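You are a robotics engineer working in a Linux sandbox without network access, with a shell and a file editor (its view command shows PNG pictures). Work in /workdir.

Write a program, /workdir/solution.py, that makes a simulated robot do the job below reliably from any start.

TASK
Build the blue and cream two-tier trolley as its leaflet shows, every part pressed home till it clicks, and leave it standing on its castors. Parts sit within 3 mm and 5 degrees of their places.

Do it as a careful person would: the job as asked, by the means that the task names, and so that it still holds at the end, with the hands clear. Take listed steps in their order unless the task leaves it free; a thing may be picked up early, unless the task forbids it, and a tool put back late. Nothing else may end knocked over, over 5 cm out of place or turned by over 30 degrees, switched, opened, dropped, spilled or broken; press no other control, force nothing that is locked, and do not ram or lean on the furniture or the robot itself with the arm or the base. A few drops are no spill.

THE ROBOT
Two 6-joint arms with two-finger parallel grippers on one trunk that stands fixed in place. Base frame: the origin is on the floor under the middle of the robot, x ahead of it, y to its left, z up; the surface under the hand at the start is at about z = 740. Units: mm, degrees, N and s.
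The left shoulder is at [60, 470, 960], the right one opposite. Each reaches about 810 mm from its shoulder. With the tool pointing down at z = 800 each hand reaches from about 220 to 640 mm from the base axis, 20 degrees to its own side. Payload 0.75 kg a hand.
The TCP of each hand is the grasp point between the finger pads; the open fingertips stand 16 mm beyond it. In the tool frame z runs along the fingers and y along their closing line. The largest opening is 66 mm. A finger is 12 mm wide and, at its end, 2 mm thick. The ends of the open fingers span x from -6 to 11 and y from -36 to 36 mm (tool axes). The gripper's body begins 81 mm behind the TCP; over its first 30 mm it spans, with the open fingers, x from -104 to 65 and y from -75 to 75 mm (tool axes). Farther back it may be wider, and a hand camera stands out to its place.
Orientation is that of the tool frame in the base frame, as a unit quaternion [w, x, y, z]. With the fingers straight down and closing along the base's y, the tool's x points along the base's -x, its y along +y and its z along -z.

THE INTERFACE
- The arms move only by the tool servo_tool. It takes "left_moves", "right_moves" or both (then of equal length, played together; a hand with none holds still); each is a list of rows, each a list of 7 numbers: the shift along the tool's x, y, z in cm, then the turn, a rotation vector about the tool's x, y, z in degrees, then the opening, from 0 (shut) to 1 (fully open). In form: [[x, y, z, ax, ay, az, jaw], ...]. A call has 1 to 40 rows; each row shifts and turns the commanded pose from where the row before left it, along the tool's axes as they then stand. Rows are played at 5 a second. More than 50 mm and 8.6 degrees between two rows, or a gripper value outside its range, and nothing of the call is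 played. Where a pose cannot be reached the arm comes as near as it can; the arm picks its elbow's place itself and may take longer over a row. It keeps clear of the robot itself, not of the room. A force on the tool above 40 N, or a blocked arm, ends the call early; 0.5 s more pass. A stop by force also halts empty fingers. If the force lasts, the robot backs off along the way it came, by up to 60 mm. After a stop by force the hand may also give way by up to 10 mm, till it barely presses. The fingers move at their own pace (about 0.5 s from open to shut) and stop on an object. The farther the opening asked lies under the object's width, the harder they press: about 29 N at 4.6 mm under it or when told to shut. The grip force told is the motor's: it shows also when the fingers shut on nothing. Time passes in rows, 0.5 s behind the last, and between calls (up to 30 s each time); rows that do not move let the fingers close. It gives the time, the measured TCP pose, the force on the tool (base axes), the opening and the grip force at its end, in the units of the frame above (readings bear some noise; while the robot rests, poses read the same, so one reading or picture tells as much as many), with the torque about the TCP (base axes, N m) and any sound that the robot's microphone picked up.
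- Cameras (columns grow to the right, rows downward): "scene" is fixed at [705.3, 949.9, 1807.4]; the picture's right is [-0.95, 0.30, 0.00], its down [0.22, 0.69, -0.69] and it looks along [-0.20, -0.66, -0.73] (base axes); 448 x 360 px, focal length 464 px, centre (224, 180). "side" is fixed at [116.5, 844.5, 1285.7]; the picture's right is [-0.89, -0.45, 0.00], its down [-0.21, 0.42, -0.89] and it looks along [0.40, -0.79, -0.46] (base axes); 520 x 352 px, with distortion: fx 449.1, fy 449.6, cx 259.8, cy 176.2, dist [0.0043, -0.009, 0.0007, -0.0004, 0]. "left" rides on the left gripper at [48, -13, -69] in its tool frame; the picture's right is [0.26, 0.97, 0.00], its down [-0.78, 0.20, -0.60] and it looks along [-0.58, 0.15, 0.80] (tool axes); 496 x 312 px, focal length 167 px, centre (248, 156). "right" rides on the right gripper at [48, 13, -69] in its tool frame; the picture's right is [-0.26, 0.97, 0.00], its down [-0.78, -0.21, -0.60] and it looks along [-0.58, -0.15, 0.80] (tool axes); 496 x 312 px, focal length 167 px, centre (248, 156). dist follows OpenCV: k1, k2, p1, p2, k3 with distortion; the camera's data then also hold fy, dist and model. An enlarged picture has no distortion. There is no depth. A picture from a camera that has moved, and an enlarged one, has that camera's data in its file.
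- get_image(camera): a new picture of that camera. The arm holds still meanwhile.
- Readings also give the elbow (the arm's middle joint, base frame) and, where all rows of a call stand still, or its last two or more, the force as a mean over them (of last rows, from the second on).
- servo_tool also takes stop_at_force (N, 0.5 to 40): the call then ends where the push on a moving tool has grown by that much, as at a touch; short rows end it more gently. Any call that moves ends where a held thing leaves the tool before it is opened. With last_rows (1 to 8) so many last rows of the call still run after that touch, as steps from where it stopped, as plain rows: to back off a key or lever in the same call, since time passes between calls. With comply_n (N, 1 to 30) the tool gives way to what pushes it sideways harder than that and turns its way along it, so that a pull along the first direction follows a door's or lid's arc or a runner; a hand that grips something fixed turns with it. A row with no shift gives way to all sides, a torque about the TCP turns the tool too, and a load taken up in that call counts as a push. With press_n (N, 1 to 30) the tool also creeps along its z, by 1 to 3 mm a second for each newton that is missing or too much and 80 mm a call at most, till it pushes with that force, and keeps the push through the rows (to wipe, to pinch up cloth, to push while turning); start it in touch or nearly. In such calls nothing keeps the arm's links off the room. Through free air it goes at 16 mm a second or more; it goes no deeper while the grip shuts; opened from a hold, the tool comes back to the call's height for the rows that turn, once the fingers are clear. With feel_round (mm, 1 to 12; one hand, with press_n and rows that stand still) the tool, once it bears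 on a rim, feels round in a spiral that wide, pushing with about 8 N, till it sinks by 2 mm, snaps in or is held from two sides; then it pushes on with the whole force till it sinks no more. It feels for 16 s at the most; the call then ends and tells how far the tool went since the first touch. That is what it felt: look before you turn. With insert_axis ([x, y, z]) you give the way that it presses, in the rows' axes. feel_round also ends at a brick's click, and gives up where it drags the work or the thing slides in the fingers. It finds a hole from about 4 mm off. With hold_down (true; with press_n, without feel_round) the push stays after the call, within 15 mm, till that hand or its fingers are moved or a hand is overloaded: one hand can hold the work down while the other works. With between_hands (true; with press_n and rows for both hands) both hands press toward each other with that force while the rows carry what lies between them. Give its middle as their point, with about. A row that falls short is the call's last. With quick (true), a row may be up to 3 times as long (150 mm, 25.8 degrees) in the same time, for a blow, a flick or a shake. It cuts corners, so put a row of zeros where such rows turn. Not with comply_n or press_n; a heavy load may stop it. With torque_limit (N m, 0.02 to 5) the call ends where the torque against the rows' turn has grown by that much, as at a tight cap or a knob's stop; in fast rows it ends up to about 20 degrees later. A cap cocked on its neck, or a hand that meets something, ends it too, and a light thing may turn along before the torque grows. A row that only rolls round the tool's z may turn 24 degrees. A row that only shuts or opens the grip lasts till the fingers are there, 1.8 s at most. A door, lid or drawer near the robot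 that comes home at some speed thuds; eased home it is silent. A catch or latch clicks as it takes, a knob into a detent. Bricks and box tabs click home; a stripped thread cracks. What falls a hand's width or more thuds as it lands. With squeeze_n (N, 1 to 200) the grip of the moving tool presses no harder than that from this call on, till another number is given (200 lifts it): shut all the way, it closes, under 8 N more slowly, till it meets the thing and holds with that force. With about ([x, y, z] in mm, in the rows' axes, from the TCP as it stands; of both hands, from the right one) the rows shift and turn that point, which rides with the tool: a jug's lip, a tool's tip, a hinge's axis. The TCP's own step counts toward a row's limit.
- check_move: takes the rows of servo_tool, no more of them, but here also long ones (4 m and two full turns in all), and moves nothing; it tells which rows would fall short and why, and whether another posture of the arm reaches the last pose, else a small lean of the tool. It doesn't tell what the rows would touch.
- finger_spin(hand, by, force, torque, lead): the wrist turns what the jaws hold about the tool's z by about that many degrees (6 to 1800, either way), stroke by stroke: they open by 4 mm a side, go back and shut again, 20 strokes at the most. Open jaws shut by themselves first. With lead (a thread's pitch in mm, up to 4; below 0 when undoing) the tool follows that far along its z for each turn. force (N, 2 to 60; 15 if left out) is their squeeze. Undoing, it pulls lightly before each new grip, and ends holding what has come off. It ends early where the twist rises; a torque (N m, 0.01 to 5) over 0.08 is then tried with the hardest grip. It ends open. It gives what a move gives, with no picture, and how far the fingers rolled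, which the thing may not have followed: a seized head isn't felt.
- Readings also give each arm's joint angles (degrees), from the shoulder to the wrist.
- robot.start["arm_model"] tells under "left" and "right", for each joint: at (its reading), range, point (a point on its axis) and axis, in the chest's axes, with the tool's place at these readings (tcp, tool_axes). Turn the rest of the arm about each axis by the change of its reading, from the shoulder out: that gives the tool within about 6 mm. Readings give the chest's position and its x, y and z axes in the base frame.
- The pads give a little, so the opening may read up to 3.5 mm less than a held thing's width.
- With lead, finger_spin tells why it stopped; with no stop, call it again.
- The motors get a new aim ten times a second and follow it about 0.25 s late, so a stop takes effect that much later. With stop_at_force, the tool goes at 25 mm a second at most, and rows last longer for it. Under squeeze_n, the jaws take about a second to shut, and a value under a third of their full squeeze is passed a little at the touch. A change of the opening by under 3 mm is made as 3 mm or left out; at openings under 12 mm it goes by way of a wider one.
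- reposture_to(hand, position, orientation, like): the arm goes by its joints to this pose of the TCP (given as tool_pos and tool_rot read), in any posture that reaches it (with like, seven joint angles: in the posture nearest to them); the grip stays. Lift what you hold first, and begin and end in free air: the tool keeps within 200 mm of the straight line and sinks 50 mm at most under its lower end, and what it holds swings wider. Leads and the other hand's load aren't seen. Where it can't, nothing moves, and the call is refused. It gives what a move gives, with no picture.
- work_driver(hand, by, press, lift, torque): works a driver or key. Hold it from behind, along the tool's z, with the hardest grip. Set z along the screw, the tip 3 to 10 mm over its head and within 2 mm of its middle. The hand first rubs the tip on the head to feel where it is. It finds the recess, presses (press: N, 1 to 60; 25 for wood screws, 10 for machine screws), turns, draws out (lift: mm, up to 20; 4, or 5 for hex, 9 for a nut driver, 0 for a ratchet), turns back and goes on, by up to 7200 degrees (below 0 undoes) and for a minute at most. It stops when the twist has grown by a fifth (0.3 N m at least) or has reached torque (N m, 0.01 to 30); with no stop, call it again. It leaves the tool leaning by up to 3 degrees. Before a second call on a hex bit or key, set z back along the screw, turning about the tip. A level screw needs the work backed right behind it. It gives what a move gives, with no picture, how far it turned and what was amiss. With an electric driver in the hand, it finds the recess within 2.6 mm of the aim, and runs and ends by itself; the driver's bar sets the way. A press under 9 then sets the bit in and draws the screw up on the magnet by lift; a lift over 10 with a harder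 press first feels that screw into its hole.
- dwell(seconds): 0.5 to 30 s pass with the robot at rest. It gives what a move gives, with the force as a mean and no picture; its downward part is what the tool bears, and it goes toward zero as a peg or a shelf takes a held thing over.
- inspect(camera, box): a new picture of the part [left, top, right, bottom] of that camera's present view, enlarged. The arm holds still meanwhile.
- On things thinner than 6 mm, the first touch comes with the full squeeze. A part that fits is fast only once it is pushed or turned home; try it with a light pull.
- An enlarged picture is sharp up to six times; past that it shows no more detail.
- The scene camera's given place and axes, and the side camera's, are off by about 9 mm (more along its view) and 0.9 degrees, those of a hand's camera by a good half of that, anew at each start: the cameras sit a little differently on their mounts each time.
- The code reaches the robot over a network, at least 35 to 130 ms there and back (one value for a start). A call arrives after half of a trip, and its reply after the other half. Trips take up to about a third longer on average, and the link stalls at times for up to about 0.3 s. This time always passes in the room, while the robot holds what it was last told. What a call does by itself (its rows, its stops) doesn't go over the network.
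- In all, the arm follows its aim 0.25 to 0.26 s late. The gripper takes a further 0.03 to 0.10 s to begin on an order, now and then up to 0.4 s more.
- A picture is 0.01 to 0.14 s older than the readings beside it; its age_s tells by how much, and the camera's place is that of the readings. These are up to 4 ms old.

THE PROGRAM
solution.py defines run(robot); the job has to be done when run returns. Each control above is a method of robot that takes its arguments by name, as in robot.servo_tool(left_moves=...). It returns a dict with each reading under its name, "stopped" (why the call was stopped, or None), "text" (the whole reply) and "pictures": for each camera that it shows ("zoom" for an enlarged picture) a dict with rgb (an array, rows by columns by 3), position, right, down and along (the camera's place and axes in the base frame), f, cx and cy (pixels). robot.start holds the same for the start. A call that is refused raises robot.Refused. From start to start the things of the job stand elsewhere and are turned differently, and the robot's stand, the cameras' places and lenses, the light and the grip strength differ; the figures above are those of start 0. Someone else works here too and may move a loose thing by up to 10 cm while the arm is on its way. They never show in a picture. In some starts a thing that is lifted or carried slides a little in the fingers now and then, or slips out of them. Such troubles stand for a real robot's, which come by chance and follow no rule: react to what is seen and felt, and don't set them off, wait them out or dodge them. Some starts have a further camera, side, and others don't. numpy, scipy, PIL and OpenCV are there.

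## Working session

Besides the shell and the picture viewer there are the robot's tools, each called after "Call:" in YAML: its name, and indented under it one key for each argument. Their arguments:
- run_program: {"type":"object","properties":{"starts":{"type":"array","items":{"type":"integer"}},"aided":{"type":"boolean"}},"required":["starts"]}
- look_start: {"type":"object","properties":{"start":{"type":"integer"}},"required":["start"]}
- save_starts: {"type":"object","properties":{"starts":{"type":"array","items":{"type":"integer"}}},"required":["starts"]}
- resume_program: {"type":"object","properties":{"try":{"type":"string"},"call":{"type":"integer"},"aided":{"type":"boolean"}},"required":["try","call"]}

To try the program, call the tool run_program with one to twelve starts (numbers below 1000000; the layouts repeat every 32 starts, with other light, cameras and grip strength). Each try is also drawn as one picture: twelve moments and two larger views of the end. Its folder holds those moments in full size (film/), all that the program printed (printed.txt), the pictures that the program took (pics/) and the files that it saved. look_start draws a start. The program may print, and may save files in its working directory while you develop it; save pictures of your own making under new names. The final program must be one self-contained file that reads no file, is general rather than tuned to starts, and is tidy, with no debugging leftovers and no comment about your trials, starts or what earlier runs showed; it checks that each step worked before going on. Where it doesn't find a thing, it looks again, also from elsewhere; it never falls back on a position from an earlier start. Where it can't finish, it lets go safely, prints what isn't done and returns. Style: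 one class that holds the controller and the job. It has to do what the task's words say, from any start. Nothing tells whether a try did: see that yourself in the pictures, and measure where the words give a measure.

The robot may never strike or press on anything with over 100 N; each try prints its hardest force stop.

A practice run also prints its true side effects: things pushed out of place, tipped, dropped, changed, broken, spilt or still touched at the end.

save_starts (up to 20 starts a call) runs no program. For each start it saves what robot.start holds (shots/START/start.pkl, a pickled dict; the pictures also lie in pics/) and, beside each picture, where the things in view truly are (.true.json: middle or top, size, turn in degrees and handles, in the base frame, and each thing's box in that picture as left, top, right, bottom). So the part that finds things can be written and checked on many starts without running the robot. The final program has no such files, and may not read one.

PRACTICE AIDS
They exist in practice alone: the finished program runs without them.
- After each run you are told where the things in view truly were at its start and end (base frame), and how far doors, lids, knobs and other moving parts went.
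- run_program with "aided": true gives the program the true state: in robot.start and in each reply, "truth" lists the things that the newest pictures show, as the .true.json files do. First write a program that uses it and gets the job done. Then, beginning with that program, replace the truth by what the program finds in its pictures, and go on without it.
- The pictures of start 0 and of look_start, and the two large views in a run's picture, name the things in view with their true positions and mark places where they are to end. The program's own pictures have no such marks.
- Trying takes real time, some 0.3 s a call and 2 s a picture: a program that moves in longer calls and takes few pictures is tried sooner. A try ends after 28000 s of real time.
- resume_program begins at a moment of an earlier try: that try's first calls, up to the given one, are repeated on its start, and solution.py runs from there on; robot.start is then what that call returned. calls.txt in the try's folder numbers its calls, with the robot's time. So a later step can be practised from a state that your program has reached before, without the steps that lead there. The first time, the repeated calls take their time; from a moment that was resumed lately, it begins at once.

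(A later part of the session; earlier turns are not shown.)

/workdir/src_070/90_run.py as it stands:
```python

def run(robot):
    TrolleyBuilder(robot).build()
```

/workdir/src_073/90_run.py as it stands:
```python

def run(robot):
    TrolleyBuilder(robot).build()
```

```bash
cd /workdir && ls && wc -l src/*.py && grep -n "def " src/70_handle.py src/90_run.py | head -120
```

```text
__pycache__
core.py
core3.py
dev.py
devb.py
final.py
main.py
main_053.py
main_057.py
mk.sh
mont.py
pics
py
rep.sh
runs
shots
show.py
sil.py
sims.sh
solution.py
src
src_052
src_053
src_055
src_057
src_058
src_061
src_062
src_065
src_066
src_067
src_068
src_070
src_073
start0
tmp
truth.py
vis0.py
   239 src/10_math.py
   131 src/20_pattern.py
   471 src/30_parts.py
   367 src/50_control.py
   503 src/60_survey.py
   895 src/70_handle.py
     3 src/90_run.py
  2609 total
src/70_handle.py:4:    def holds(self, hand):
src/70_handle.py:9:    def laden(self, hand):
src/70_handle.py:13:    def carry(self, hand, posture):
src/70_handle.py:16:    def set_out(self, way, hold):
src/70_handle.py:22:    def close_in(self, goals, hold):
src/70_handle.py:32:    def let_go(self, hands, back=45):
src/70_handle.py:41:    def plan_grasp(self, hand, name, hold, then=None, margin=0):
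src/70_handle.py:58:    def best_grasp(self, name, holds, taker, **then):
src/70_handle.py:73:    def keep_grip(self, hand, goal, inside):
src/70_handle.py:78:    def keep_load(self, hand):
src/70_handle.py:85:    def take(self, name, way):
src/70_handle.py:101:    def lift(self, hand):
src/70_handle.py:103:        def tightness(T):
src/70_handle.py:113:    def watch(self, hand):
src/70_handle.py:142:    def receive(self, hand, hold, grips, extra):
src/70_handle.py:144:        def part():
src/70_handle.py:163:    def hand_over(self, giver, hold, grips, extra, turns):
src/70_handle.py:185:    def clearance(self, points, ignore=()):
src/70_handle.py:190:    def free_places(self, hand, taker, kind, away):
src/70_handle.py:211:    def lay_down(self, hand, taker, away=False):
src/70_handle.py:238:    def shifting_holds(self, part):
src/70_handle.py:244:    def shift_part(self, name, taker, away=False):
src/70_handle.py:260:    def push(self, goals, point, forces):
src/70_handle.py:287:    def press(self, points, forces):
src/70_handle.py:305:    def recheck(self, name, hand):
src/70_handle.py:310:    def socket(self, kind, corner):
src/70_handle.py:314:    def hook_ways(self, hand, kind, corner, yaws):
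src/70_handle.py:327:    def plan_insertion(self, hand, kind, ways, inside, cost=0):
src/70_handle.py:331:    def unjam(self, hand):
src/70_handle.py:340:    def stands_in(self, hand, kind, corner):
src/70_handle.py:347:    def insert(self, hand, kind, corner, yaws=YAWS):
src/70_handle.py:390:    def fetch_castor(self, hand):
src/70_handle.py:401:    def pass_castor(self, giver, extra=0):
src/70_handle.py:406:    def make_way(self, hand, ways):
src/70_handle.py:418:    def fit_castor(self, corner):
src/70_handle.py:432:    def choose_site(self):
src/70_handle.py:447:    def crowding(self, points, margin=65):
src/70_handle.py:452:    def misplaced(self, share):
src/70_handle.py:466:    def clear_site(self, share=True):
src/70_handle.py:485:    def make_room(self):
src/70_handle.py:508:    def reach_for_wheel(self, hand, axles):
src/70_handle.py:518:    def straighten(self, hand):
src/70_handle.py:538:    def move_tray(self, paths):
src/70_handle.py:541:    def move_by_wheels(self, course):
src/70_handle.py:558:    def raising(self, tray):
src/70_handle.py:566:    def set_tray_upright(self):
src/70_handle.py:593:    def turn_over(self):
src/70_handle.py:601:    def astray(self, site):
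src/70_handle.py:605:    def roll_to(self, site):
src/70_handle.py:625:    def choose_lay_by(self):
src/70_handle.py:630:        def bared(site):
src/70_handle.py:644:    def uncover(self):
src/70_handle.py:661:    def fit_tube(self, corner):
src/70_handle.py:686:    def tray_way(self):
src/70_handle.py:693:    def fetch_cream_tray(self):
src/70_handle.py:717:    def put_back(self, hand):
src/70_handle.py:727:    def watch_tray(self, hand):
src/70_handle.py:738:    def lands(self, hand):
src/70_handle.py:748:    def mount_cream_tray(self):
src/70_handle.py:774:    def all_clicked(self):
src/70_handle.py:777:    def press_cream_tray(self):
src/70_handle.py:787:    def capped(self, corner):
src/70_handle.py:798:    def place_cap(self, corner):
src/70_handle.py:813:    def fit_cap(self, corner):
src/70_handle.py:822:    def finish(self):
src/70_handle.py:831:    def free_hands(self):
src/70_handle.py:855:    def recover(self):
src/70_handle.py:865:    def persist(self, step, *arguments):
src/70_handle.py:882:    def build(self):
src/90_run.py:2:def run(robot):
```

```bash
cd /workdir && sed -n 1,310p src/70_handle.py
```

```text
    # ------------------------------------------------------------ taking and leaving

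    def holds(self, hand):
        """Whether the fingers stand as far apart as their hold should keep them."""
        hold = self.arms[hand].hold
        return hold is not None and HOLDS[hold][1] < self.width(hand) < HOLDS[hold][2]

    def laden(self, hand):
        """Whether the shut fingers have anything at all between them."""
        return self.arms[hand].hold is not None and self.width(hand) > HOLDS["wall"][1]

    def carry(self, hand, posture):
        self.expect(self.travel(hand, posture) and self.laden(hand), f"the {hand} hand lost its load or met something")

    def set_out(self, way, hold):
        """Opens the fingers for a hold and goes to the beginning of a planned way."""
        self.expect(way, f"a {hold} can't be reached")
        self.grip(way.hand, HOLDS[hold][0])
        self.expect(self.travel(way.hand, way.q[0]), "the arm met something")

    def close_in(self, goals, hold):
        """Takes one or both hands to their goals and shuts them."""
        for hand, T in goals.items():
            self.expect(self.settle(hand, T, PAD, 0.6), "the fingers met something")
        self.grip(list(goals), 0, GENTLE.get(hold, 200))
        for hand in goals:
            self.arms[hand].hold = hold
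        self.note("took", hold, [self.width(hand) for hand in goals])
        self.expect(all(map(self.holds, goals)), f"the fingers missed the {hold}")

    def let_go(self, hands, back=45):
        """Opens the fingers of a hand, or of both, a little and draws them back."""
        hands = [hands] if hands in HANDS else hands
        if self.arms[hands[0]].hold:
            self.grip(hands, min(max(HOLDS[self.arms[hands[0]].hold][0], self.width(hands[0]) + 12), OPENING))
        for arm in map(self.arms.get, hands):
            arm.hold, arm.inside, arm.escape, arm.load = None, None, None, NO_LOAD
        self.glide({hand: self.pose(hand) @ shift(-Z * back) for hand in hands})

    def plan_grasp(self, hand, name, hold, then=None, margin=0):
        """The best way to take a part; then may list ways, in poses of the part, of which one is to follow."""
        tray = self.bearer(self.parts[name].point)
        poses, cost, inside = grasps(hold, self.parts[name].T, self.ground(tray))
        cost = cost + sum(100 for point, failed in self.misses if failed == hold and norm(point - self.parts[name].point) < 6)
        inside = np.broadcast_to(inside, poses.shape)
        if then is not None:
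            cost = cost + self.effort(hand, then @ inv(inside)[:, None, None]).min(1)
            cost += np.maximum(30 + 50 * inside[:, 2, 2], 0)
        if then is not None and hold == "cap":  # level fingers would land on the rim before the cap is home
            cost += np.interp(inside[:, 2, 2], [-0.4, -0.16], [0, 30], right=np.inf)
        way = self.plan(hand, approach(poses), cost, margin, opening=HOLDS[hold][0], ignore=[name, tray, "arm"],
                        more=tray and self.trays[tray][2, 2] > 0 and tray_walls(self.trays[tray]))
        if way:
            way.hold, way.inside = hold, inside[way.index]
        return way

    def best_grasp(self, name, holds, taker, **then):
        """The best way for either hand, rather the taker, to take a part by one of the holds; or None.

        If there is no free way, the fingers may brush the part's neighbours; more so once it has been found out of reach.
        """
        for margin in (0, -3) + (-7,) * bool(self.retries or self.awkwardness(name)):
            ways = [way for hand in HANDS for hold in holds if (way := self.plan_grasp(hand, name, hold, then.get(hand), margin))]
            self.note("grasps", self.parts[name].point, taker, [(way.hand, way.hold, int(way.cost)) for way in ways])
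            if ways:
                for way in ways:
                    to_pass = way.hand != taker and bool(self.relays)
                    way.cost += 150 * (way.hand != taker) + (-30 if to_pass else 30) * (way.hold == "stem")
                return min(ways, key=lambda way: way.cost)
        return None

    def keep_grip(self, hand, goal, inside):
        """Notes how a part lies in the fingers, which were meant to be at the goal and have centred it."""
        miss = inv(self.pose(hand)) @ goal
        self.arms[hand].inside = frame(about(1, rotvec(miss[:3, :3])[1]), miss[:3, 3] * [1, 0, 1]) @ inside

    def keep_load(self, hand):
        """Makes what a hand holds count in its need for room."""
        arm = self.arms[hand]
        self.expect(self.holds(hand), f"the load slipped out of the {hand} hand")
        spheres = np.array(LOADS.get(arm.hold, LOADS.get(KINDS.get(arm.hold))))
        arm.load = np.c_[place(arm.inside, spheres[:, :3]), spheres[:, 3]]

    def take(self, name, way):
        """Picks up a part by a planned way, if a last look shows it where it was."""
        hand, part = way.hand, self.parts[name]
        self.park(OTHER[hand])
        self.set_out(way, way.hold)
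        view = self.read(self.picture(hand, part.point, 90), part.kind, part.point)
        view.evidence[view.covered], view.covered = 0.35, view.covered & False  # what is hidden is taken on trust
        self.note("last look", part.kind, agreement([view], part.T, part.kind), support([view], part.T, part.kind), way.cost, way.q[-1])
        self.expect(agreement([view], part.T, part.kind) > 0.3, f"the {part.kind} has moved")
        self.misses.append((part.point, way.hold))
        self.close_in({hand: way.poses[-1]}, way.hold)
        self.keep_grip(hand, way.poses[-1], way.inside)
        self.forget(name)
        self.lift(hand)
        self.misses.pop()

    def lift(self, hand):
        """Raises a part from the table: straight up or, where something overhangs it, back along the tool."""
        def tightness(T):
            return np.clip(4 - self.room(hand, self.inverse(hand, between(tool, T, 6)), ignore=["table", "arm"]), 0, 30).sum()

        tool = self.pose(hand)
        self.keep_load(hand)
        ends = [shift(Z * up) @ tool @ shift(-Z * back) for up, back in ((55, 0), (25, 40), (3, 60))]
        self.note("lift", [int(tightness(T)) for T in ends])
        self.glide({hand: min(ends, key=tightness)})
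        self.keep_load(hand)

    def watch(self, hand):
        """Has the other hand measure how a part has come to lie in the fingers. False if it isn't to be made out."""
        arm, tool = self.arms[hand], self.pose(hand)
        T, kind = tool @ arm.inside, KINDS[arm.hold]
        side = tool[:3, 1] * np.sign(tool[:3, 1] @ (self.arms[OTHER[hand]].shoulder - T[:3, 3]))
        direction = unit((side + (0.4 if kind == "tube" else 1.5) * tool[:3, 2]) * [1, 1, 0]) + 0.6 * Z
        views = self.look_round(kind == "tube", OTHER[hand], tool[:3, 3], 220, direction=direction, ignore=self.trays)
        for view in views:
            view.covered = self.covered(view)
            slide, moved = slipped(view, T, tool @ shift(PAD / 2))
            self.note("slide", slide, rotvec((inv(tool) @ moved @ inv(arm.inside))[:3, :3]))
            T = moved if abs(slide) > 15 or norm(moved[:3, 2] - T[:3, 2]) > 0.12 else T
        views += self.look_round(2, OTHER[hand], place(T, Z * 8), 180, 80, direction=direction, ignore=self.trays)
        self.park(OTHER[hand])
        if views:
            for view in views:
                view.covered = self.covered(view)
            if kind == "tube":
                T, score = track_tube(views, T, tool @ shift(PAD / 2))
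            else:
                T, score = track(views, T, kind, frame(T[:3, :3].T @ tool[:3, :3]))
            self.note("watch", kind, len(views), score, (inv(tool) @ T)[:3, 3] - arm.inside[:3, 3], rotvec((inv(tool) @ T @ inv(arm.inside))[:3, :3]))
            for view in views: view.tube, view.was, view.kind = T, tool @ arm.inside, kind  # note
            if score < 0.28:
                return False
            arm.inside = inv(tool) @ T
            self.keep_load(hand)
        return True

    def receive(self, hand, hold, grips, extra):
        """Shuts a hand on the part that the other holds out. True if it has the part as planned."""
        def part():
            return self.pose(OTHER[hand]) @ self.arms[OTHER[hand]].inside

        self.grip(hand, HOLDS[hold][0])
        way = self.plan(hand, approach(part() @ grips, (90, 0)), extra, ignore=["arm"])
        self.expect(way and self.travel(hand, way.q[0]), "the hands can't meet")
        grip = grips[way.index]
        self.settle(hand, part() @ grip @ shift(-Z * 30), PAD, 1.5)
        self.settle(hand, part() @ grip, PAD, 0.6)
        self.note("taker", way.cost, way.q[-1], place(inv(self.pose(hand)) @ part() @ grip, PAD) - PAD)
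        if norm(place(self.pose(hand), PAD) - place(part() @ grip, PAD)) > 3:
            return False
        self.grip(hand, 0)
        self.arms[hand].hold = hold
        self.note("handed", self.width(hand), place(inv(self.pose(hand)) @ part() @ grip, PAD) - PAD, rotvec((inv(self.pose(hand)) @ part() @ grip)[:3, :3]))
        if self.holds(hand):
            self.keep_grip(hand, part() @ grip, inv(grip))
        return self.holds(hand)

    def hand_over(self, giver, hold, grips, extra, turns):
        """Passes a part to the other hand.

        The grips are tool poses in the part's axes, each with an extra cost; turns are ways to hold the part out.
        """
        taker = OTHER[giver]
        x, y, index = grid((330, 380, 430), (-80, 0, 80), range(len(turns)))
        meetings = frame(turns[index.astype(int)], np.c_[x, y, 0 * x + TABLE + 170])
        cost = (self.effort(taker, approach(meetings[:, None] @ grips, (90, 0))) + extra).min(1) + np.abs(y) / 20
        self.park(taker)
        way = self.plan(giver, meetings[:, None] @ inv(self.arms[giver].inside), cost, margin=15, ignore=["arm"])
        self.expect(way, "the hands can't meet")
        self.note("meet", meetings[way.index][:3, 3], meetings[way.index][:3, 2], way.cost, way.q[-1])
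        self.carry(giver, way.q[0])
        for _ in range(3):
            if self.receive(taker, hold, grips, extra):
                self.let_go(giver, 80)
                return self.keep_load(taker)
            self.let_go(taker, 80)
            self.expect(self.watch(giver), "a part isn't where it was in the fingers")
        raise RuntimeError("a part could not be handed over")

    def clearance(self, points, ignore=()):
        """How far points on the table are from the nearest solid."""
        return np.min([box_distance(solid, points + Z * up) for name, solid in self.solids.items()
                       for up in (3, 20, 50) if name not in ignore], 0)

    def free_places(self, hand, taker, kind, away):
        """Frames on the table where one hand may lay a part for the taker to get, and their costs."""
        half, pitch, along = LYING[kind]
        spots = self.spots[norm(self.spots - self.arms[hand].shoulder) < 720]
        if away:
            spots = spots[~self.crowding(spots, 75)]
        free = np.minimum(self.clearance(spots), self.inland(spots) - 20)
        worth = (np.minimum(free, 70) - norm(spots - self.pose(hand)[:3, 3]) / 30
                 - np.maximum(norm(spots - self.arms[taker].shoulder) - 540, 0) / 3
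                 - np.maximum(norm(spots - self.arms[hand].shoulder) - 560, 0) / 5
                 - sum(np.maximum(50 - norm(spots - point), 0) for point in self.relays))
        spot, yaw = grid(np.argsort(-worth)[:120:3], range(0, 360, 20)).astype(int)
        places = frame(about(2, yaw), spots[spot])
        line = place(places, np.outer(np.linspace(-half, half, 7), X))
        off_table = cKDTree(self.spots).query(line)[0].max(1) > 40
        cost = 3 * np.maximum(30 - self.clearance(line).min(1), 0) + 300 * off_table - worth[spot]
        again = places[:, None] @ fingers(pitch, np.array([0, 180]), [along, 0, 6])
        q = self.inverse(taker, again.reshape(-1, 4, 4), self.home(taker))
        roomy = self.room(taker, q, 26, NO_LOAD, ["arm", "table"]) > 6
        return places, cost + np.minimum(np.where(roomy, strain(q), np.inf).reshape(-1, 2).min(1), 100)

    def lay_down(self, hand, taker, away=False):
        """Lays a held part on a free place where the taker can get it well. Returns the hand that let it go.

        If asked, the taker's own hand lays it away from the trolley's site. A castor for which the hands
        find no common place goes from hand to hand, or is laid where it can first be taken by its stem.
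        """
        arm, kind = self.arms[hand], KINDS[self.arms[hand].hold]
        places, cost = self.free_places(hand, taker, kind, away and hand == taker)
        moves, extra = lowering(arm.hold, arm.inside)
        ways = (places[:, None, None] @ moves @ inv(arm.inside)).reshape(-1, *moves.shape[1:])
        way = self.plan(hand, ways, (cost[:, None] + extra).ravel(), opening=HOLDS[arm.hold][0], load=NO_LOAD)
        if kind == "castor" and hand != taker and (not way or way.cost > 95 or arm.hold == "stem" and len(self.relays) > 1):
            if arm.hold != "stem":
                return self.lay_down(hand, hand)
            self.pass_castor(hand)
            return self.lay_down(taker, taker, away)
        self.expect(way, "there is no free place on the table")
        spot = places[way.index // len(extra)] @ shift(Z * TUBE_HEIGHTS[1]) @ turn(1, 90)
        self.note("lay", spot[:3, 3], heading(spot[:3, 2]), way.cost, way.q[-1])
        self.carry(hand, way.q[0])
        self.settle(hand, way.poses[1], tolerance=1.5)
        self.follow({hand: np.concatenate([between(a, b, 3) for a, b in zip(way.poses[1:], way.poses[2:])])})
        self.let_go(hand)
        self.relays.append(spot[:3, 3])
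        self.register(kind, spot[:3, 3], spot @ shift(-MIDDLE[kind]) if kind == "tube" else None)
        return hand

    def shifting_holds(self, part):
        if part.kind == "cap":
            return ["cap", "lump"]
        holds = ["wheel"] * int(abs(part.T[2, 1]) < 0.6 and len(self.relays) % 4 < 3) + ["stem"] * int(slope(part.T) < 40)
        return holds + ["disc"] * int(abs(part.T[2, 1]) >= 0.6) or ["wheel"]

    def shift_part(self, name, taker, away=False):
        """Moves a castor or cap as lay_down does, or else a neighbour that hems it in. None if nothing can be reached."""
        point = self.parts[name].point
        near = sorted((norm(self.parts[other].point - point), other) for other in self.measured())
        for apart, name in (pair for pair in near if pair[0] < 90):
            taker = self.nearer(point) if apart else taker
            if way := self.best_grasp(name, self.shifting_holds(self.parts[name]), taker):
                break
        else:
            self.awkward.append(point)
            return None
        self.take(name, way)
        return self.lay_down(way.hand, taker, away)

    # ------------------------------------------------------------ pressing parts home

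    def push(self, goals, point, forces):
        """Presses ever harder down on a point of one tool or both, which are to end at the goals.

        True if something clicked.
        """
        snaps, loads, aims = self.snaps, {}, {}
        for hand, T in goals.items():
            q = self.joints(hand)
            self.swing(hand, q)
            loads[hand], aims[hand] = torques(q + self.arms[hand].offsets, point, -Z), place(T, point)
        for force in forces:
            commands = {}
            for hand, T in goals.items():
                q = self.inverse(hand, frame(T[:3, :3], aims[hand]) @ shift(-point))
                commands[hand] = [command_for(q, np.clip(loads[hand] / 0.08, -1, 1), force * loads[hand])]
            if np.isnan(list(commands.values())).any() or any(self.arms[hand].command is None for hand in goals):
                break
            self.play(commands)
            misses = np.array([place(self.pose(hand), point) - place(T, point) for hand, T in goals.items()])
            aims = {hand: aims[hand] - 0.6 * miss * [1, 1, 0] for hand, miss in zip(goals, misses)}
            self.note("push", force, [0, 0], *misses, [self.reading[hand + "_ft_force"] for hand in goals])
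            if self.snaps > snaps or misses[:, 2].min() < -5 or norm(misses[:, :2]).max() > 10:
                break
        for hand in goals:
            self.swing(hand, self.joints(hand))
        return self.snaps > snaps

    def press(self, points, forces):
        """Presses ever harder down on a point of the trolley for each hand, with shut fingers."""
        goals = {}
        self.park(*HANDS)
        for hand, point in points.items():
            yaw, tilt, roll = grid(range(0, 360, 20), range(0, 41, 10), (0, 90, 180, 270))
            poses = frame(pointing(yaw, tilt, roll), point) @ shift(-PAD)
            way = self.plan(hand, shift(np.outer([60, 10], Z)) @ poses[:, None], tilt / 3 + 10 * (roll % 180 == 0), 3,
                            opening=0, ignore=self.trolley())
            self.expect(way, "a place to press can't be reached")
            self.note("press", tilt[way.index], roll[way.index], way.cost, way.q[-1])
            self.grip(hand, 0)
            self.expect(self.travel(hand, way.q[0]) and self.settle(hand, way.poses[1], PAD, 1), "the hand met something")
            goals[hand] = poses[way.index]
        self.glide(goals, 3)
        self.push({hand: shift(-2 * Z) @ T for hand, T in goals.items()}, PAD, forces)
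        self.glide({hand: shift(Z * 60) @ self.pose(hand) for hand in goals})

    def recheck(self, name, hand):
        """Has a hand measure a tray again, and parks it."""
        self.expect(self.locate_tray(name, self.trays[name], hand), f"the {name} tray is not to be seen")
        self.park(hand)

    def socket(self, kind, corner):
```

```bash
cd /workdir && sed -n 310,600p src/70_handle.py
```

```text
    def socket(self, kind, corner):
        """The mouth of the socket for a part."""
        return place(self.trays[FITTED[kind][0]], SOCKETS[corner] + Z * TRAY[2] * (kind != "castor"))

    def hook_ways(self, hand, kind, corner, yaws):
        """Poses of a part on its way into a socket, from above it to home, for each yaw and way to lean.

        It leans along the arm, which is stiff that way and gives way sideways.
        """
        along, up, lean, _ = np.r_[[HOOKS[kind][0] + [0, 30, 0, 0]], HOOKS[kind], [[0, -SEAT[kind], 0, 0]]].T
        mouth, ways = self.socket(kind, corner), []
        toward = unit((self.arms[hand].shoulder - mouth) * [1, 1, 0])
        for ahead in (toward,) if kind == "castor" else (toward, -toward):
            path = frame(rot(np.outer(lean, np.cross(Z, ahead))), mouth + np.outer(along, ahead) + np.outer(up, Z))
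            ways.append(path @ turn(2, yaws)[:, None])
        return np.concatenate(ways)

    def plan_insertion(self, hand, kind, ways, inside, cost=0):
        return self.plan(hand, ways[:, [0, 1, 8, 11, -1]] @ inv(inside), cost, margin=0 if kind == "tube" else -2,
                         opening=HOLDS["hood" if kind == "castor" else kind][0], load=NO_LOAD)

    def unjam(self, hand):
        """Lets a castor that is wedged deep in its socket stand free, grips it anew and pushes again."""
        for _ in range(2):
            self.note("unjam", self.width(hand))
            self.grip(hand, self.width(hand) + 10)
            self.grip(hand, 0)
            if self.push({hand: shift(-2 * Z) @ self.pose(hand)}, self.arms[hand].inside[:3, 3], (16, 24, 32)):
                return

    def stands_in(self, hand, kind, corner):
        """Whether a held part's peg is in its socket, by a new look at the tray."""
        self.recheck(FITTED[kind][0], OTHER[hand])
        gone = place(self.pose(hand), self.arms[hand].inside[:3, 3]) - self.socket(kind, corner)
        self.note("stands in", gone)
        return norm(gone[:2]) < 7 and gone[2] < -ENTERED[kind]

    def insert(self, hand, kind, corner, yaws=YAWS):
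        """Hooks the leaning part's low edge into a socket that faces up, rights the part and presses it home.

        A cap that goes in without a click is left standing there, to be pressed from above.
        """
        arm, tray = self.arms[hand], FITTED[kind][0]
        for attempt in range(3 if kind == "cap" else 6):
            self.park(OTHER[hand])
            ways = self.hook_ways(hand, kind, corner, yaws)
            cost = 22 * (np.arange(len(ways)) >= len(yaws)) + 8 * attempt * self.random.random(len(ways))
            way = self.plan_insertion(hand, kind, ways, arm.inside, cost)
            self.expect(way, f"a {kind}'s socket can't be reached")
            self.note("insert", kind, corner, way.index, way.cost, way.q[-1])
            self.carry(hand, way.q[0])
            self.expect(self.locate_tray(tray, self.trays[tray], OTHER[hand]), f"the {tray} tray is not to be seen")
            self.expect(kind == "castor" or self.astray(self.site) < 60, "the trolley has rolled away")
            planned = arm.inside
            self.expect(self.watch(hand), f"the {kind} isn't where it was in the fingers")
            if norm(place(planned @ inv(arm.inside), -80 * Z) + 80 * Z) > 20:
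                continue
            mouth, path = self.socket(kind, corner), self.hook_ways(hand, kind, corner, yaws)[way.index]
            poses, tip, snaps = path @ inv(arm.inside), arm.inside[:3, 3], self.snaps
            self.expect(self.settle(hand, poses[1], tip, 0.7) and self.holds(hand), f"the {kind} slipped or met something")
            self.follow({hand: poses[2:-1]}, np.outer(HOOKS[kind][1:, 3], -Z), tip)
            gone = place(self.pose(hand), tip) - mouth
            self.note("hooked", gone, self.width(hand))
            along = shift(gone * [1, 1, 0])
            if self.snaps == snaps and gone[2] < -ENTERED[kind]:
                self.push({hand: along @ poses[-1]}, tip, PUSHES[kind])
            if self.snaps == snaps and kind == "castor" and gone[2] < -8:
                self.unjam(hand)
            if self.snaps == snaps:
                self.swing(hand, self.joints(hand))
            if self.snaps > snaps or kind == "cap" and self.stands_in(hand, kind, corner):
                self.fitted[kind].add(corner)
                self.relays.clear()
                self.set_tray(tray, along @ self.trays[tray])
                return self.let_go(hand)
            self.glide({hand: shift(Z * (mouth[2] + 35 - place(self.pose(hand), tip)[2])) @ self.pose(hand)}, 5)
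        raise RuntimeError(f"a {kind} didn't click")

    # ------------------------------------------------------------ the castors

    def fetch_castor(self, hand):
        """Picks up a castor by its stem, with the wheel hanging down."""
        for _ in range(6):
            name = self.find("castor", hand)
            T = self.parts[name].T
            way = 20 < slope(T) < 42 and T[2, 0] < -0.7 and self.plan_grasp(hand, name, "stem")
            if way and way.cost < 70 + 30 * len(self.relays):
                return self.take(name, way)
            self.shift_part(name, hand)
        raise RuntimeError("no castor could be taken by its stem")

    def pass_castor(self, giver, extra=0):
        """One hand holds a castor out by its stem, and the other takes it across the hood."""
        yaw, tilt = grid(-SIDE[giver] * np.arange(30, 151, 15), (45, 59))
        self.hand_over(giver, "hood", HOOD_GRIPS, extra + 60 * (1 + HOOD_GRIPS[:, 2, 2]), about(2, yaw) @ about(1, tilt))

    def make_way(self, hand, ways):
        """Measures, and if need be moves, the loose parts that keep the fingers from a castor's ways into its socket."""
        for _ in range(4):
            near = [name for name in self.loose("castor") + self.loose("cap")
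                    if box_distance(self.solids[name], ways[0, -1, :3, 3]) < 50]
            if not near or any(self.plan_insertion(hand, "castor", ways, inv(grip)) for grip in HOOD_GRIPS[:2]):
                return
            name = max(near, key=lambda name: (self.parts[name].T is None, self.parts[name].kind == "castor"))
            known, name = self.parts[name].T is not None, self.examine(name, hand)
            if known and name:
                self.shift_part(name, hand, True)

    def fit_castor(self, corner):
        """Presses a castor into the upturned blue tray; the near ones trail toward the robot."""
        if corner in self.fitted["castor"]:
            return
        hand = self.nearer(self.socket("castor", corner))
        trails = YAWS if SOCKETS[corner, 1] > 0 else np.array([heading(-self.trays["blue"][:3, 1])])
        ways = self.hook_ways(hand, "castor", corner, trails)
        self.make_way(hand, ways)
        self.fetch_castor(OTHER[hand])
        self.pass_castor(OTHER[hand], self.effort(hand, ways[:, [0, -1]] @ HOOD_GRIPS[:, None, None]).min(1))
        self.insert(hand, "castor", corner, trails)

    # ------------------------------------------------------------ turning the tray over

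    def choose_site(self):
        """Where the trolley is to stand: within reach of both hands and clear of the other things."""
        x, y = grid(range(400, 561, 5), range(-160, 101, 5))
        sites = frame(about(2, 90), np.c_[x, y, 0 * x + TABLE + CASTOR_HEIGHT])
        outline = place(sites, flat(grid(np.linspace(-149, 149, 21), np.linspace(-88, 88, 11)).T, 5 - CASTOR_HEIGHT))
        gaps = {name: box_distance(solid, outline).min(1) for name, solid in self.solids.items()
                if name not in self.trolley() + self.loose("castor") + self.loose("cap")}
        elbow_room = np.min([gap for name, gap in gaps.items() if name not in BLOCKS], 0)
        reach = np.max([norm(place(sites, SOCKETS[corner]) - self.arms[hand].shoulder)
                        for hand, corner in zip(HANDS, (1, 3))], 0)
        cost = (x / 4 + np.maximum(reach - 600, 0) ** 2 / 60 + 10 * np.maximum(27 - np.min(list(gaps.values()), 0), 0)
                + np.maximum(80 - elbow_room, 0) ** 2 / 60)
        self.note("site", sites[cost.argmin(), :3, 3], cost.min())
        return sites[cost.argmin()]

    def crowding(self, points, margin=65):
        """Whether points on the table lie near, under or behind the blue tray or its site."""
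        return np.any([(np.abs(points[..., 1] - y) < TRAY[0] / 2 + margin) & (points[..., 0] > x - TRAY[1] / 2 - margin)
                       for x, y in (self.site[:2, 3], self.trays["blue"][:2, 3])], 0)

    def misplaced(self, share):
        """Yields the small parts that are in the trolley's way, each with the hand that should have it.

        If the caps are to be shared, two belong within easy reach of each hand.
        """
        caps = sorted(self.loose("cap"), key=lambda name: self.parts[name].point[1])
        takers = dict(zip(caps, ["right", "right", "left", "left"])) if share else {}
        for name in caps + self.loose("castor"):
            point = self.parts[name].point
            taker = takers.get(name, self.nearer(point))
            far = taker != self.nearer(point) and norm(point - self.arms[taker].shoulder) > 640
            if far or self.crowding(point) or self.bearer(point):
                yield name, taker

    def clear_site(self, share=True):
        """Moves the misplaced parts. Returns the places of those that could not be reached."""
        stuck = []
        for count in range(18):
            share = share and count < 12 and len(self.relays) < 3
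            pending = [(name, taker) for name, taker in self.misplaced(share)
                       if all(norm(self.parts[name].point - point) > 10 for point in stuck)]
            if not pending:
                break
            name, taker = pending[0]
            name = self.examine(name, self.nearer(self.parts[name].point))
            hand = name and self.shift_part(name, taker, True)
            if hand == taker:
                self.relays.clear()
            elif name and not hand:
                stuck.append(self.parts[name].point)
        self.relays.clear()
        return stuck

    def make_room(self):
        """Clears the site; if a part or a far socket is out of reach, it also draws the tray nearer."""
        self.take_stock()
        self.site = self.choose_site()
        stuck, tray = self.clear_site(), self.trays["blue"]
        mouths = place(tray, SOCKETS)
        if not stuck and max(norm(mouth - self.arms[self.nearer(mouth)].shoulder) for mouth in mouths) < 700:
            return
        x, y = grid(np.arange(0, min(self.site[0, 3] - 30 - tray[0, 3], -1), -5), range(-100, 101, 5))
        moves = np.c_[x, y, 0 * x]
        goals = frame(about(2, 90) @ about(0, 180), tray[:3, 3] + moves)
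        outlines = place(goals, flat(grid(np.linspace(-149, 149, 31), (-88, 0, 88)).T, 26))
        gaps = [self.clearance(outlines - moves[:, None] * back, self.trolley()) for back in (0, 0.4)]
        cost = x + np.abs(goals[:, 1, 3]) / 2 + 20 * np.maximum(10 - np.min(gaps, (0, 2)), 0)
        for point in stuck:
            cost -= np.minimum([box_distance(tray_box(goal), point) for goal in goals], 90)
        self.note("slide", goals[cost.argmin(), :3, 3], cost.min())
        self.move_by_wheels(lambda tray: np.r_[[tray], between(tray, goals[cost.argmin()], 15)])
        self.let_go(HANDS)
        self.find_trolley()
        self.site = self.choose_site()
        self.clear_site()

    def reach_for_wheel(self, hand, axles):
        """Goes over a fitted castor whose axle is to pass through some upright frames. Returns the tool's path."""
        pitch, flip = grid(range(-55, 1, 5), (0, 180))
        paths = axles @ turn(1, pitch)[:, None] @ fingers(0, flip, -10 * Z)[:, None]
        way = self.plan(hand, np.concatenate([approach(paths[:, 0], (60, 25)), paths[:, ::4], paths[:, -1:]], 1),
                        pitch ** 2 / 150, opening=HOLDS["fitted castor"][0], ignore=self.trolley() + ["arm"])
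        self.set_out(way, "fitted castor")
        self.note("wheel", pitch[way.index], way.cost, way.q[-1])
        return paths[way.index]

    def straighten(self, hand):
        """Turns the near castor on that side until it trails toward the robot."""
        for _ in range(4):
            seat = self.trays["blue"] @ shift(near_socket(hand) + Z * SEAT["castor"]) @ turn(0, 180) @ turn(2, 90)
            views = self.look_round(2, hand, place(seat, AXLE), 160, 70, ignore=self.trolley())
            for view in views:
                view.covered = self.covered(view)
                view.seat = seat  # note
            angle = swivel(views, seat) if views else 0
            self.note("swivel", hand, angle)
            if abs(angle) < 25:
                return self.park(hand)
            angles = np.linspace(angle, angle - np.clip(angle, -100, 100), 21)
            path = self.reach_for_wheel(hand, seat @ turn(2, angles) @ shift(AXLE) @ turn(2, 180))
            self.close_in({hand: path[0]}, "fitted castor")
            self.follow({hand: path[1:]})
            self.let_go(hand)
            self.recheck("blue", hand)
        raise RuntimeError("a castor would not turn")

    def move_tray(self, paths):
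        self.expect(self.follow(paths) and all(map(self.holds, paths)), "the tray slipped or met something")

    def move_by_wheels(self, course):
        """Takes the upturned tray by its near castors through the poses that course lists for it."""
        self.find_trolley()
        self.park(*HANDS)
        for hand in HANDS:
            self.straighten(hand)
        poses, paths = course(self.trays["blue"]), {}
        for hand in HANDS:
            axles = place(poses, near_socket(hand) + [0, -AXLE[0], SEAT["castor"] - AXLE[2]])
            axles[16:, 2] -= 1.5
            paths[hand] = self.reach_for_wheel(hand, frame(about(2, heading(poses[:, :3, 0]) - 90), axles))
        self.close_in({hand: path[0] for hand, path in paths.items()}, "fitted castor")
        for hand, path in paths.items():
            self.arms[hand].escape = path[::-1]
        self.move_tray({hand: path[1:] for hand, path in paths.items()})
        self.set_tray("blue", poses[-1])

    def raising(self, tray):
        """The tray's poses while its near side rises, until it stands on its far rim."""
        hinge = shift([0, TRAY[1] / 2, TRAY[2]])
        edge = place(tray, hinge[:3, 3])
        drawn = frame(about(2, 90) @ about(0, 180), [min(520, edge[0] - 35), (edge[1] + self.site[1, 3]) / 2, TABLE])
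        bases = np.r_[[tray @ hinge], between(tray @ hinge, drawn, 15), [drawn] * 8]
        return bases @ turn(0, 3.0 * np.arange(len(bases))) @ inv(hinge)

    def set_tray_upright(self):
        """Pinches the standing tray's short walls, one hand after the other, and turns it onto its castors.

        Once the lower castors touch the table, the hands only sink, and the tray pivots between the fingers.
        """
        tray, pivot = self.trays["blue"], shift([0, -35, 23])
        poses = between(tray, self.site, 28)
        to_turn = norm(rotvec(poses[:, :3, :3] @ self.site[:3, :3].T))
        lowest = np.minimum(place(poses, [0, TRAY[1] / 2, TRAY[2]])[:, 2], place(poses, [0, 88, -21.3])[:, 2] - 13.8)
        poses[:, 2, 3] += TABLE - lowest + np.interp(range(28), [0, 2, 6, 10], [4, 8, 8, -1])
        pitch, flip, lag = grid(range(15, 41, 5), (0, 180), (30, 40, 50, 60, 68))
        held = poses @ pivot @ turn(0, np.minimum(to_turn - lag[:, None], 0)) @ inv(pivot)
        for hand, arm in self.arms.items():
            self.let_go(hand, 60)
            grips = wall_grips(0 * lag + WALLS[0] * SIDE[hand], pivot[1, 3] + 11 * np.tan(np.radians(pitch)), -pitch, flip)
            way = self.plan(hand, np.concatenate([approach(tray @ grips, (60, 0)), held @ grips[:, None]], 1),
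                            np.where(lag - pitch > 39, np.inf, (pitch + lag) / 3),
                            opening=HOLDS["wall"][0], ignore=self.trolley() + ["arm"])
            self.expect(way and self.travel(hand, way.q[0]), "the tray's wall can't be reached")
            self.note("pinch", pitch[way.index], flip[way.index], lag[way.index], way.cost, way.q[1], way.q[-1])
            self.grip(hand, HOLDS["wall"][0])
            self.close_in({hand: way.poses[1]}, "wall")
            arm.escape = held[way.index] @ inv(tray) @ self.pose(hand)
        self.set_tray("blue", self.site)
        self.move_tray({hand: arm.escape for hand, arm in self.arms.items()})
        self.let_go(HANDS)

    def turn_over(self):
        if self.trays["blue"][2, 2] < 0:
            self.make_room()
            self.move_by_wheels(self.raising)
            self.set_tray_upright()
            self.find_trolley()
        self.expect(self.trays["blue"][2, 2] > 0, "the blue tray doesn't stand on its castors")
```

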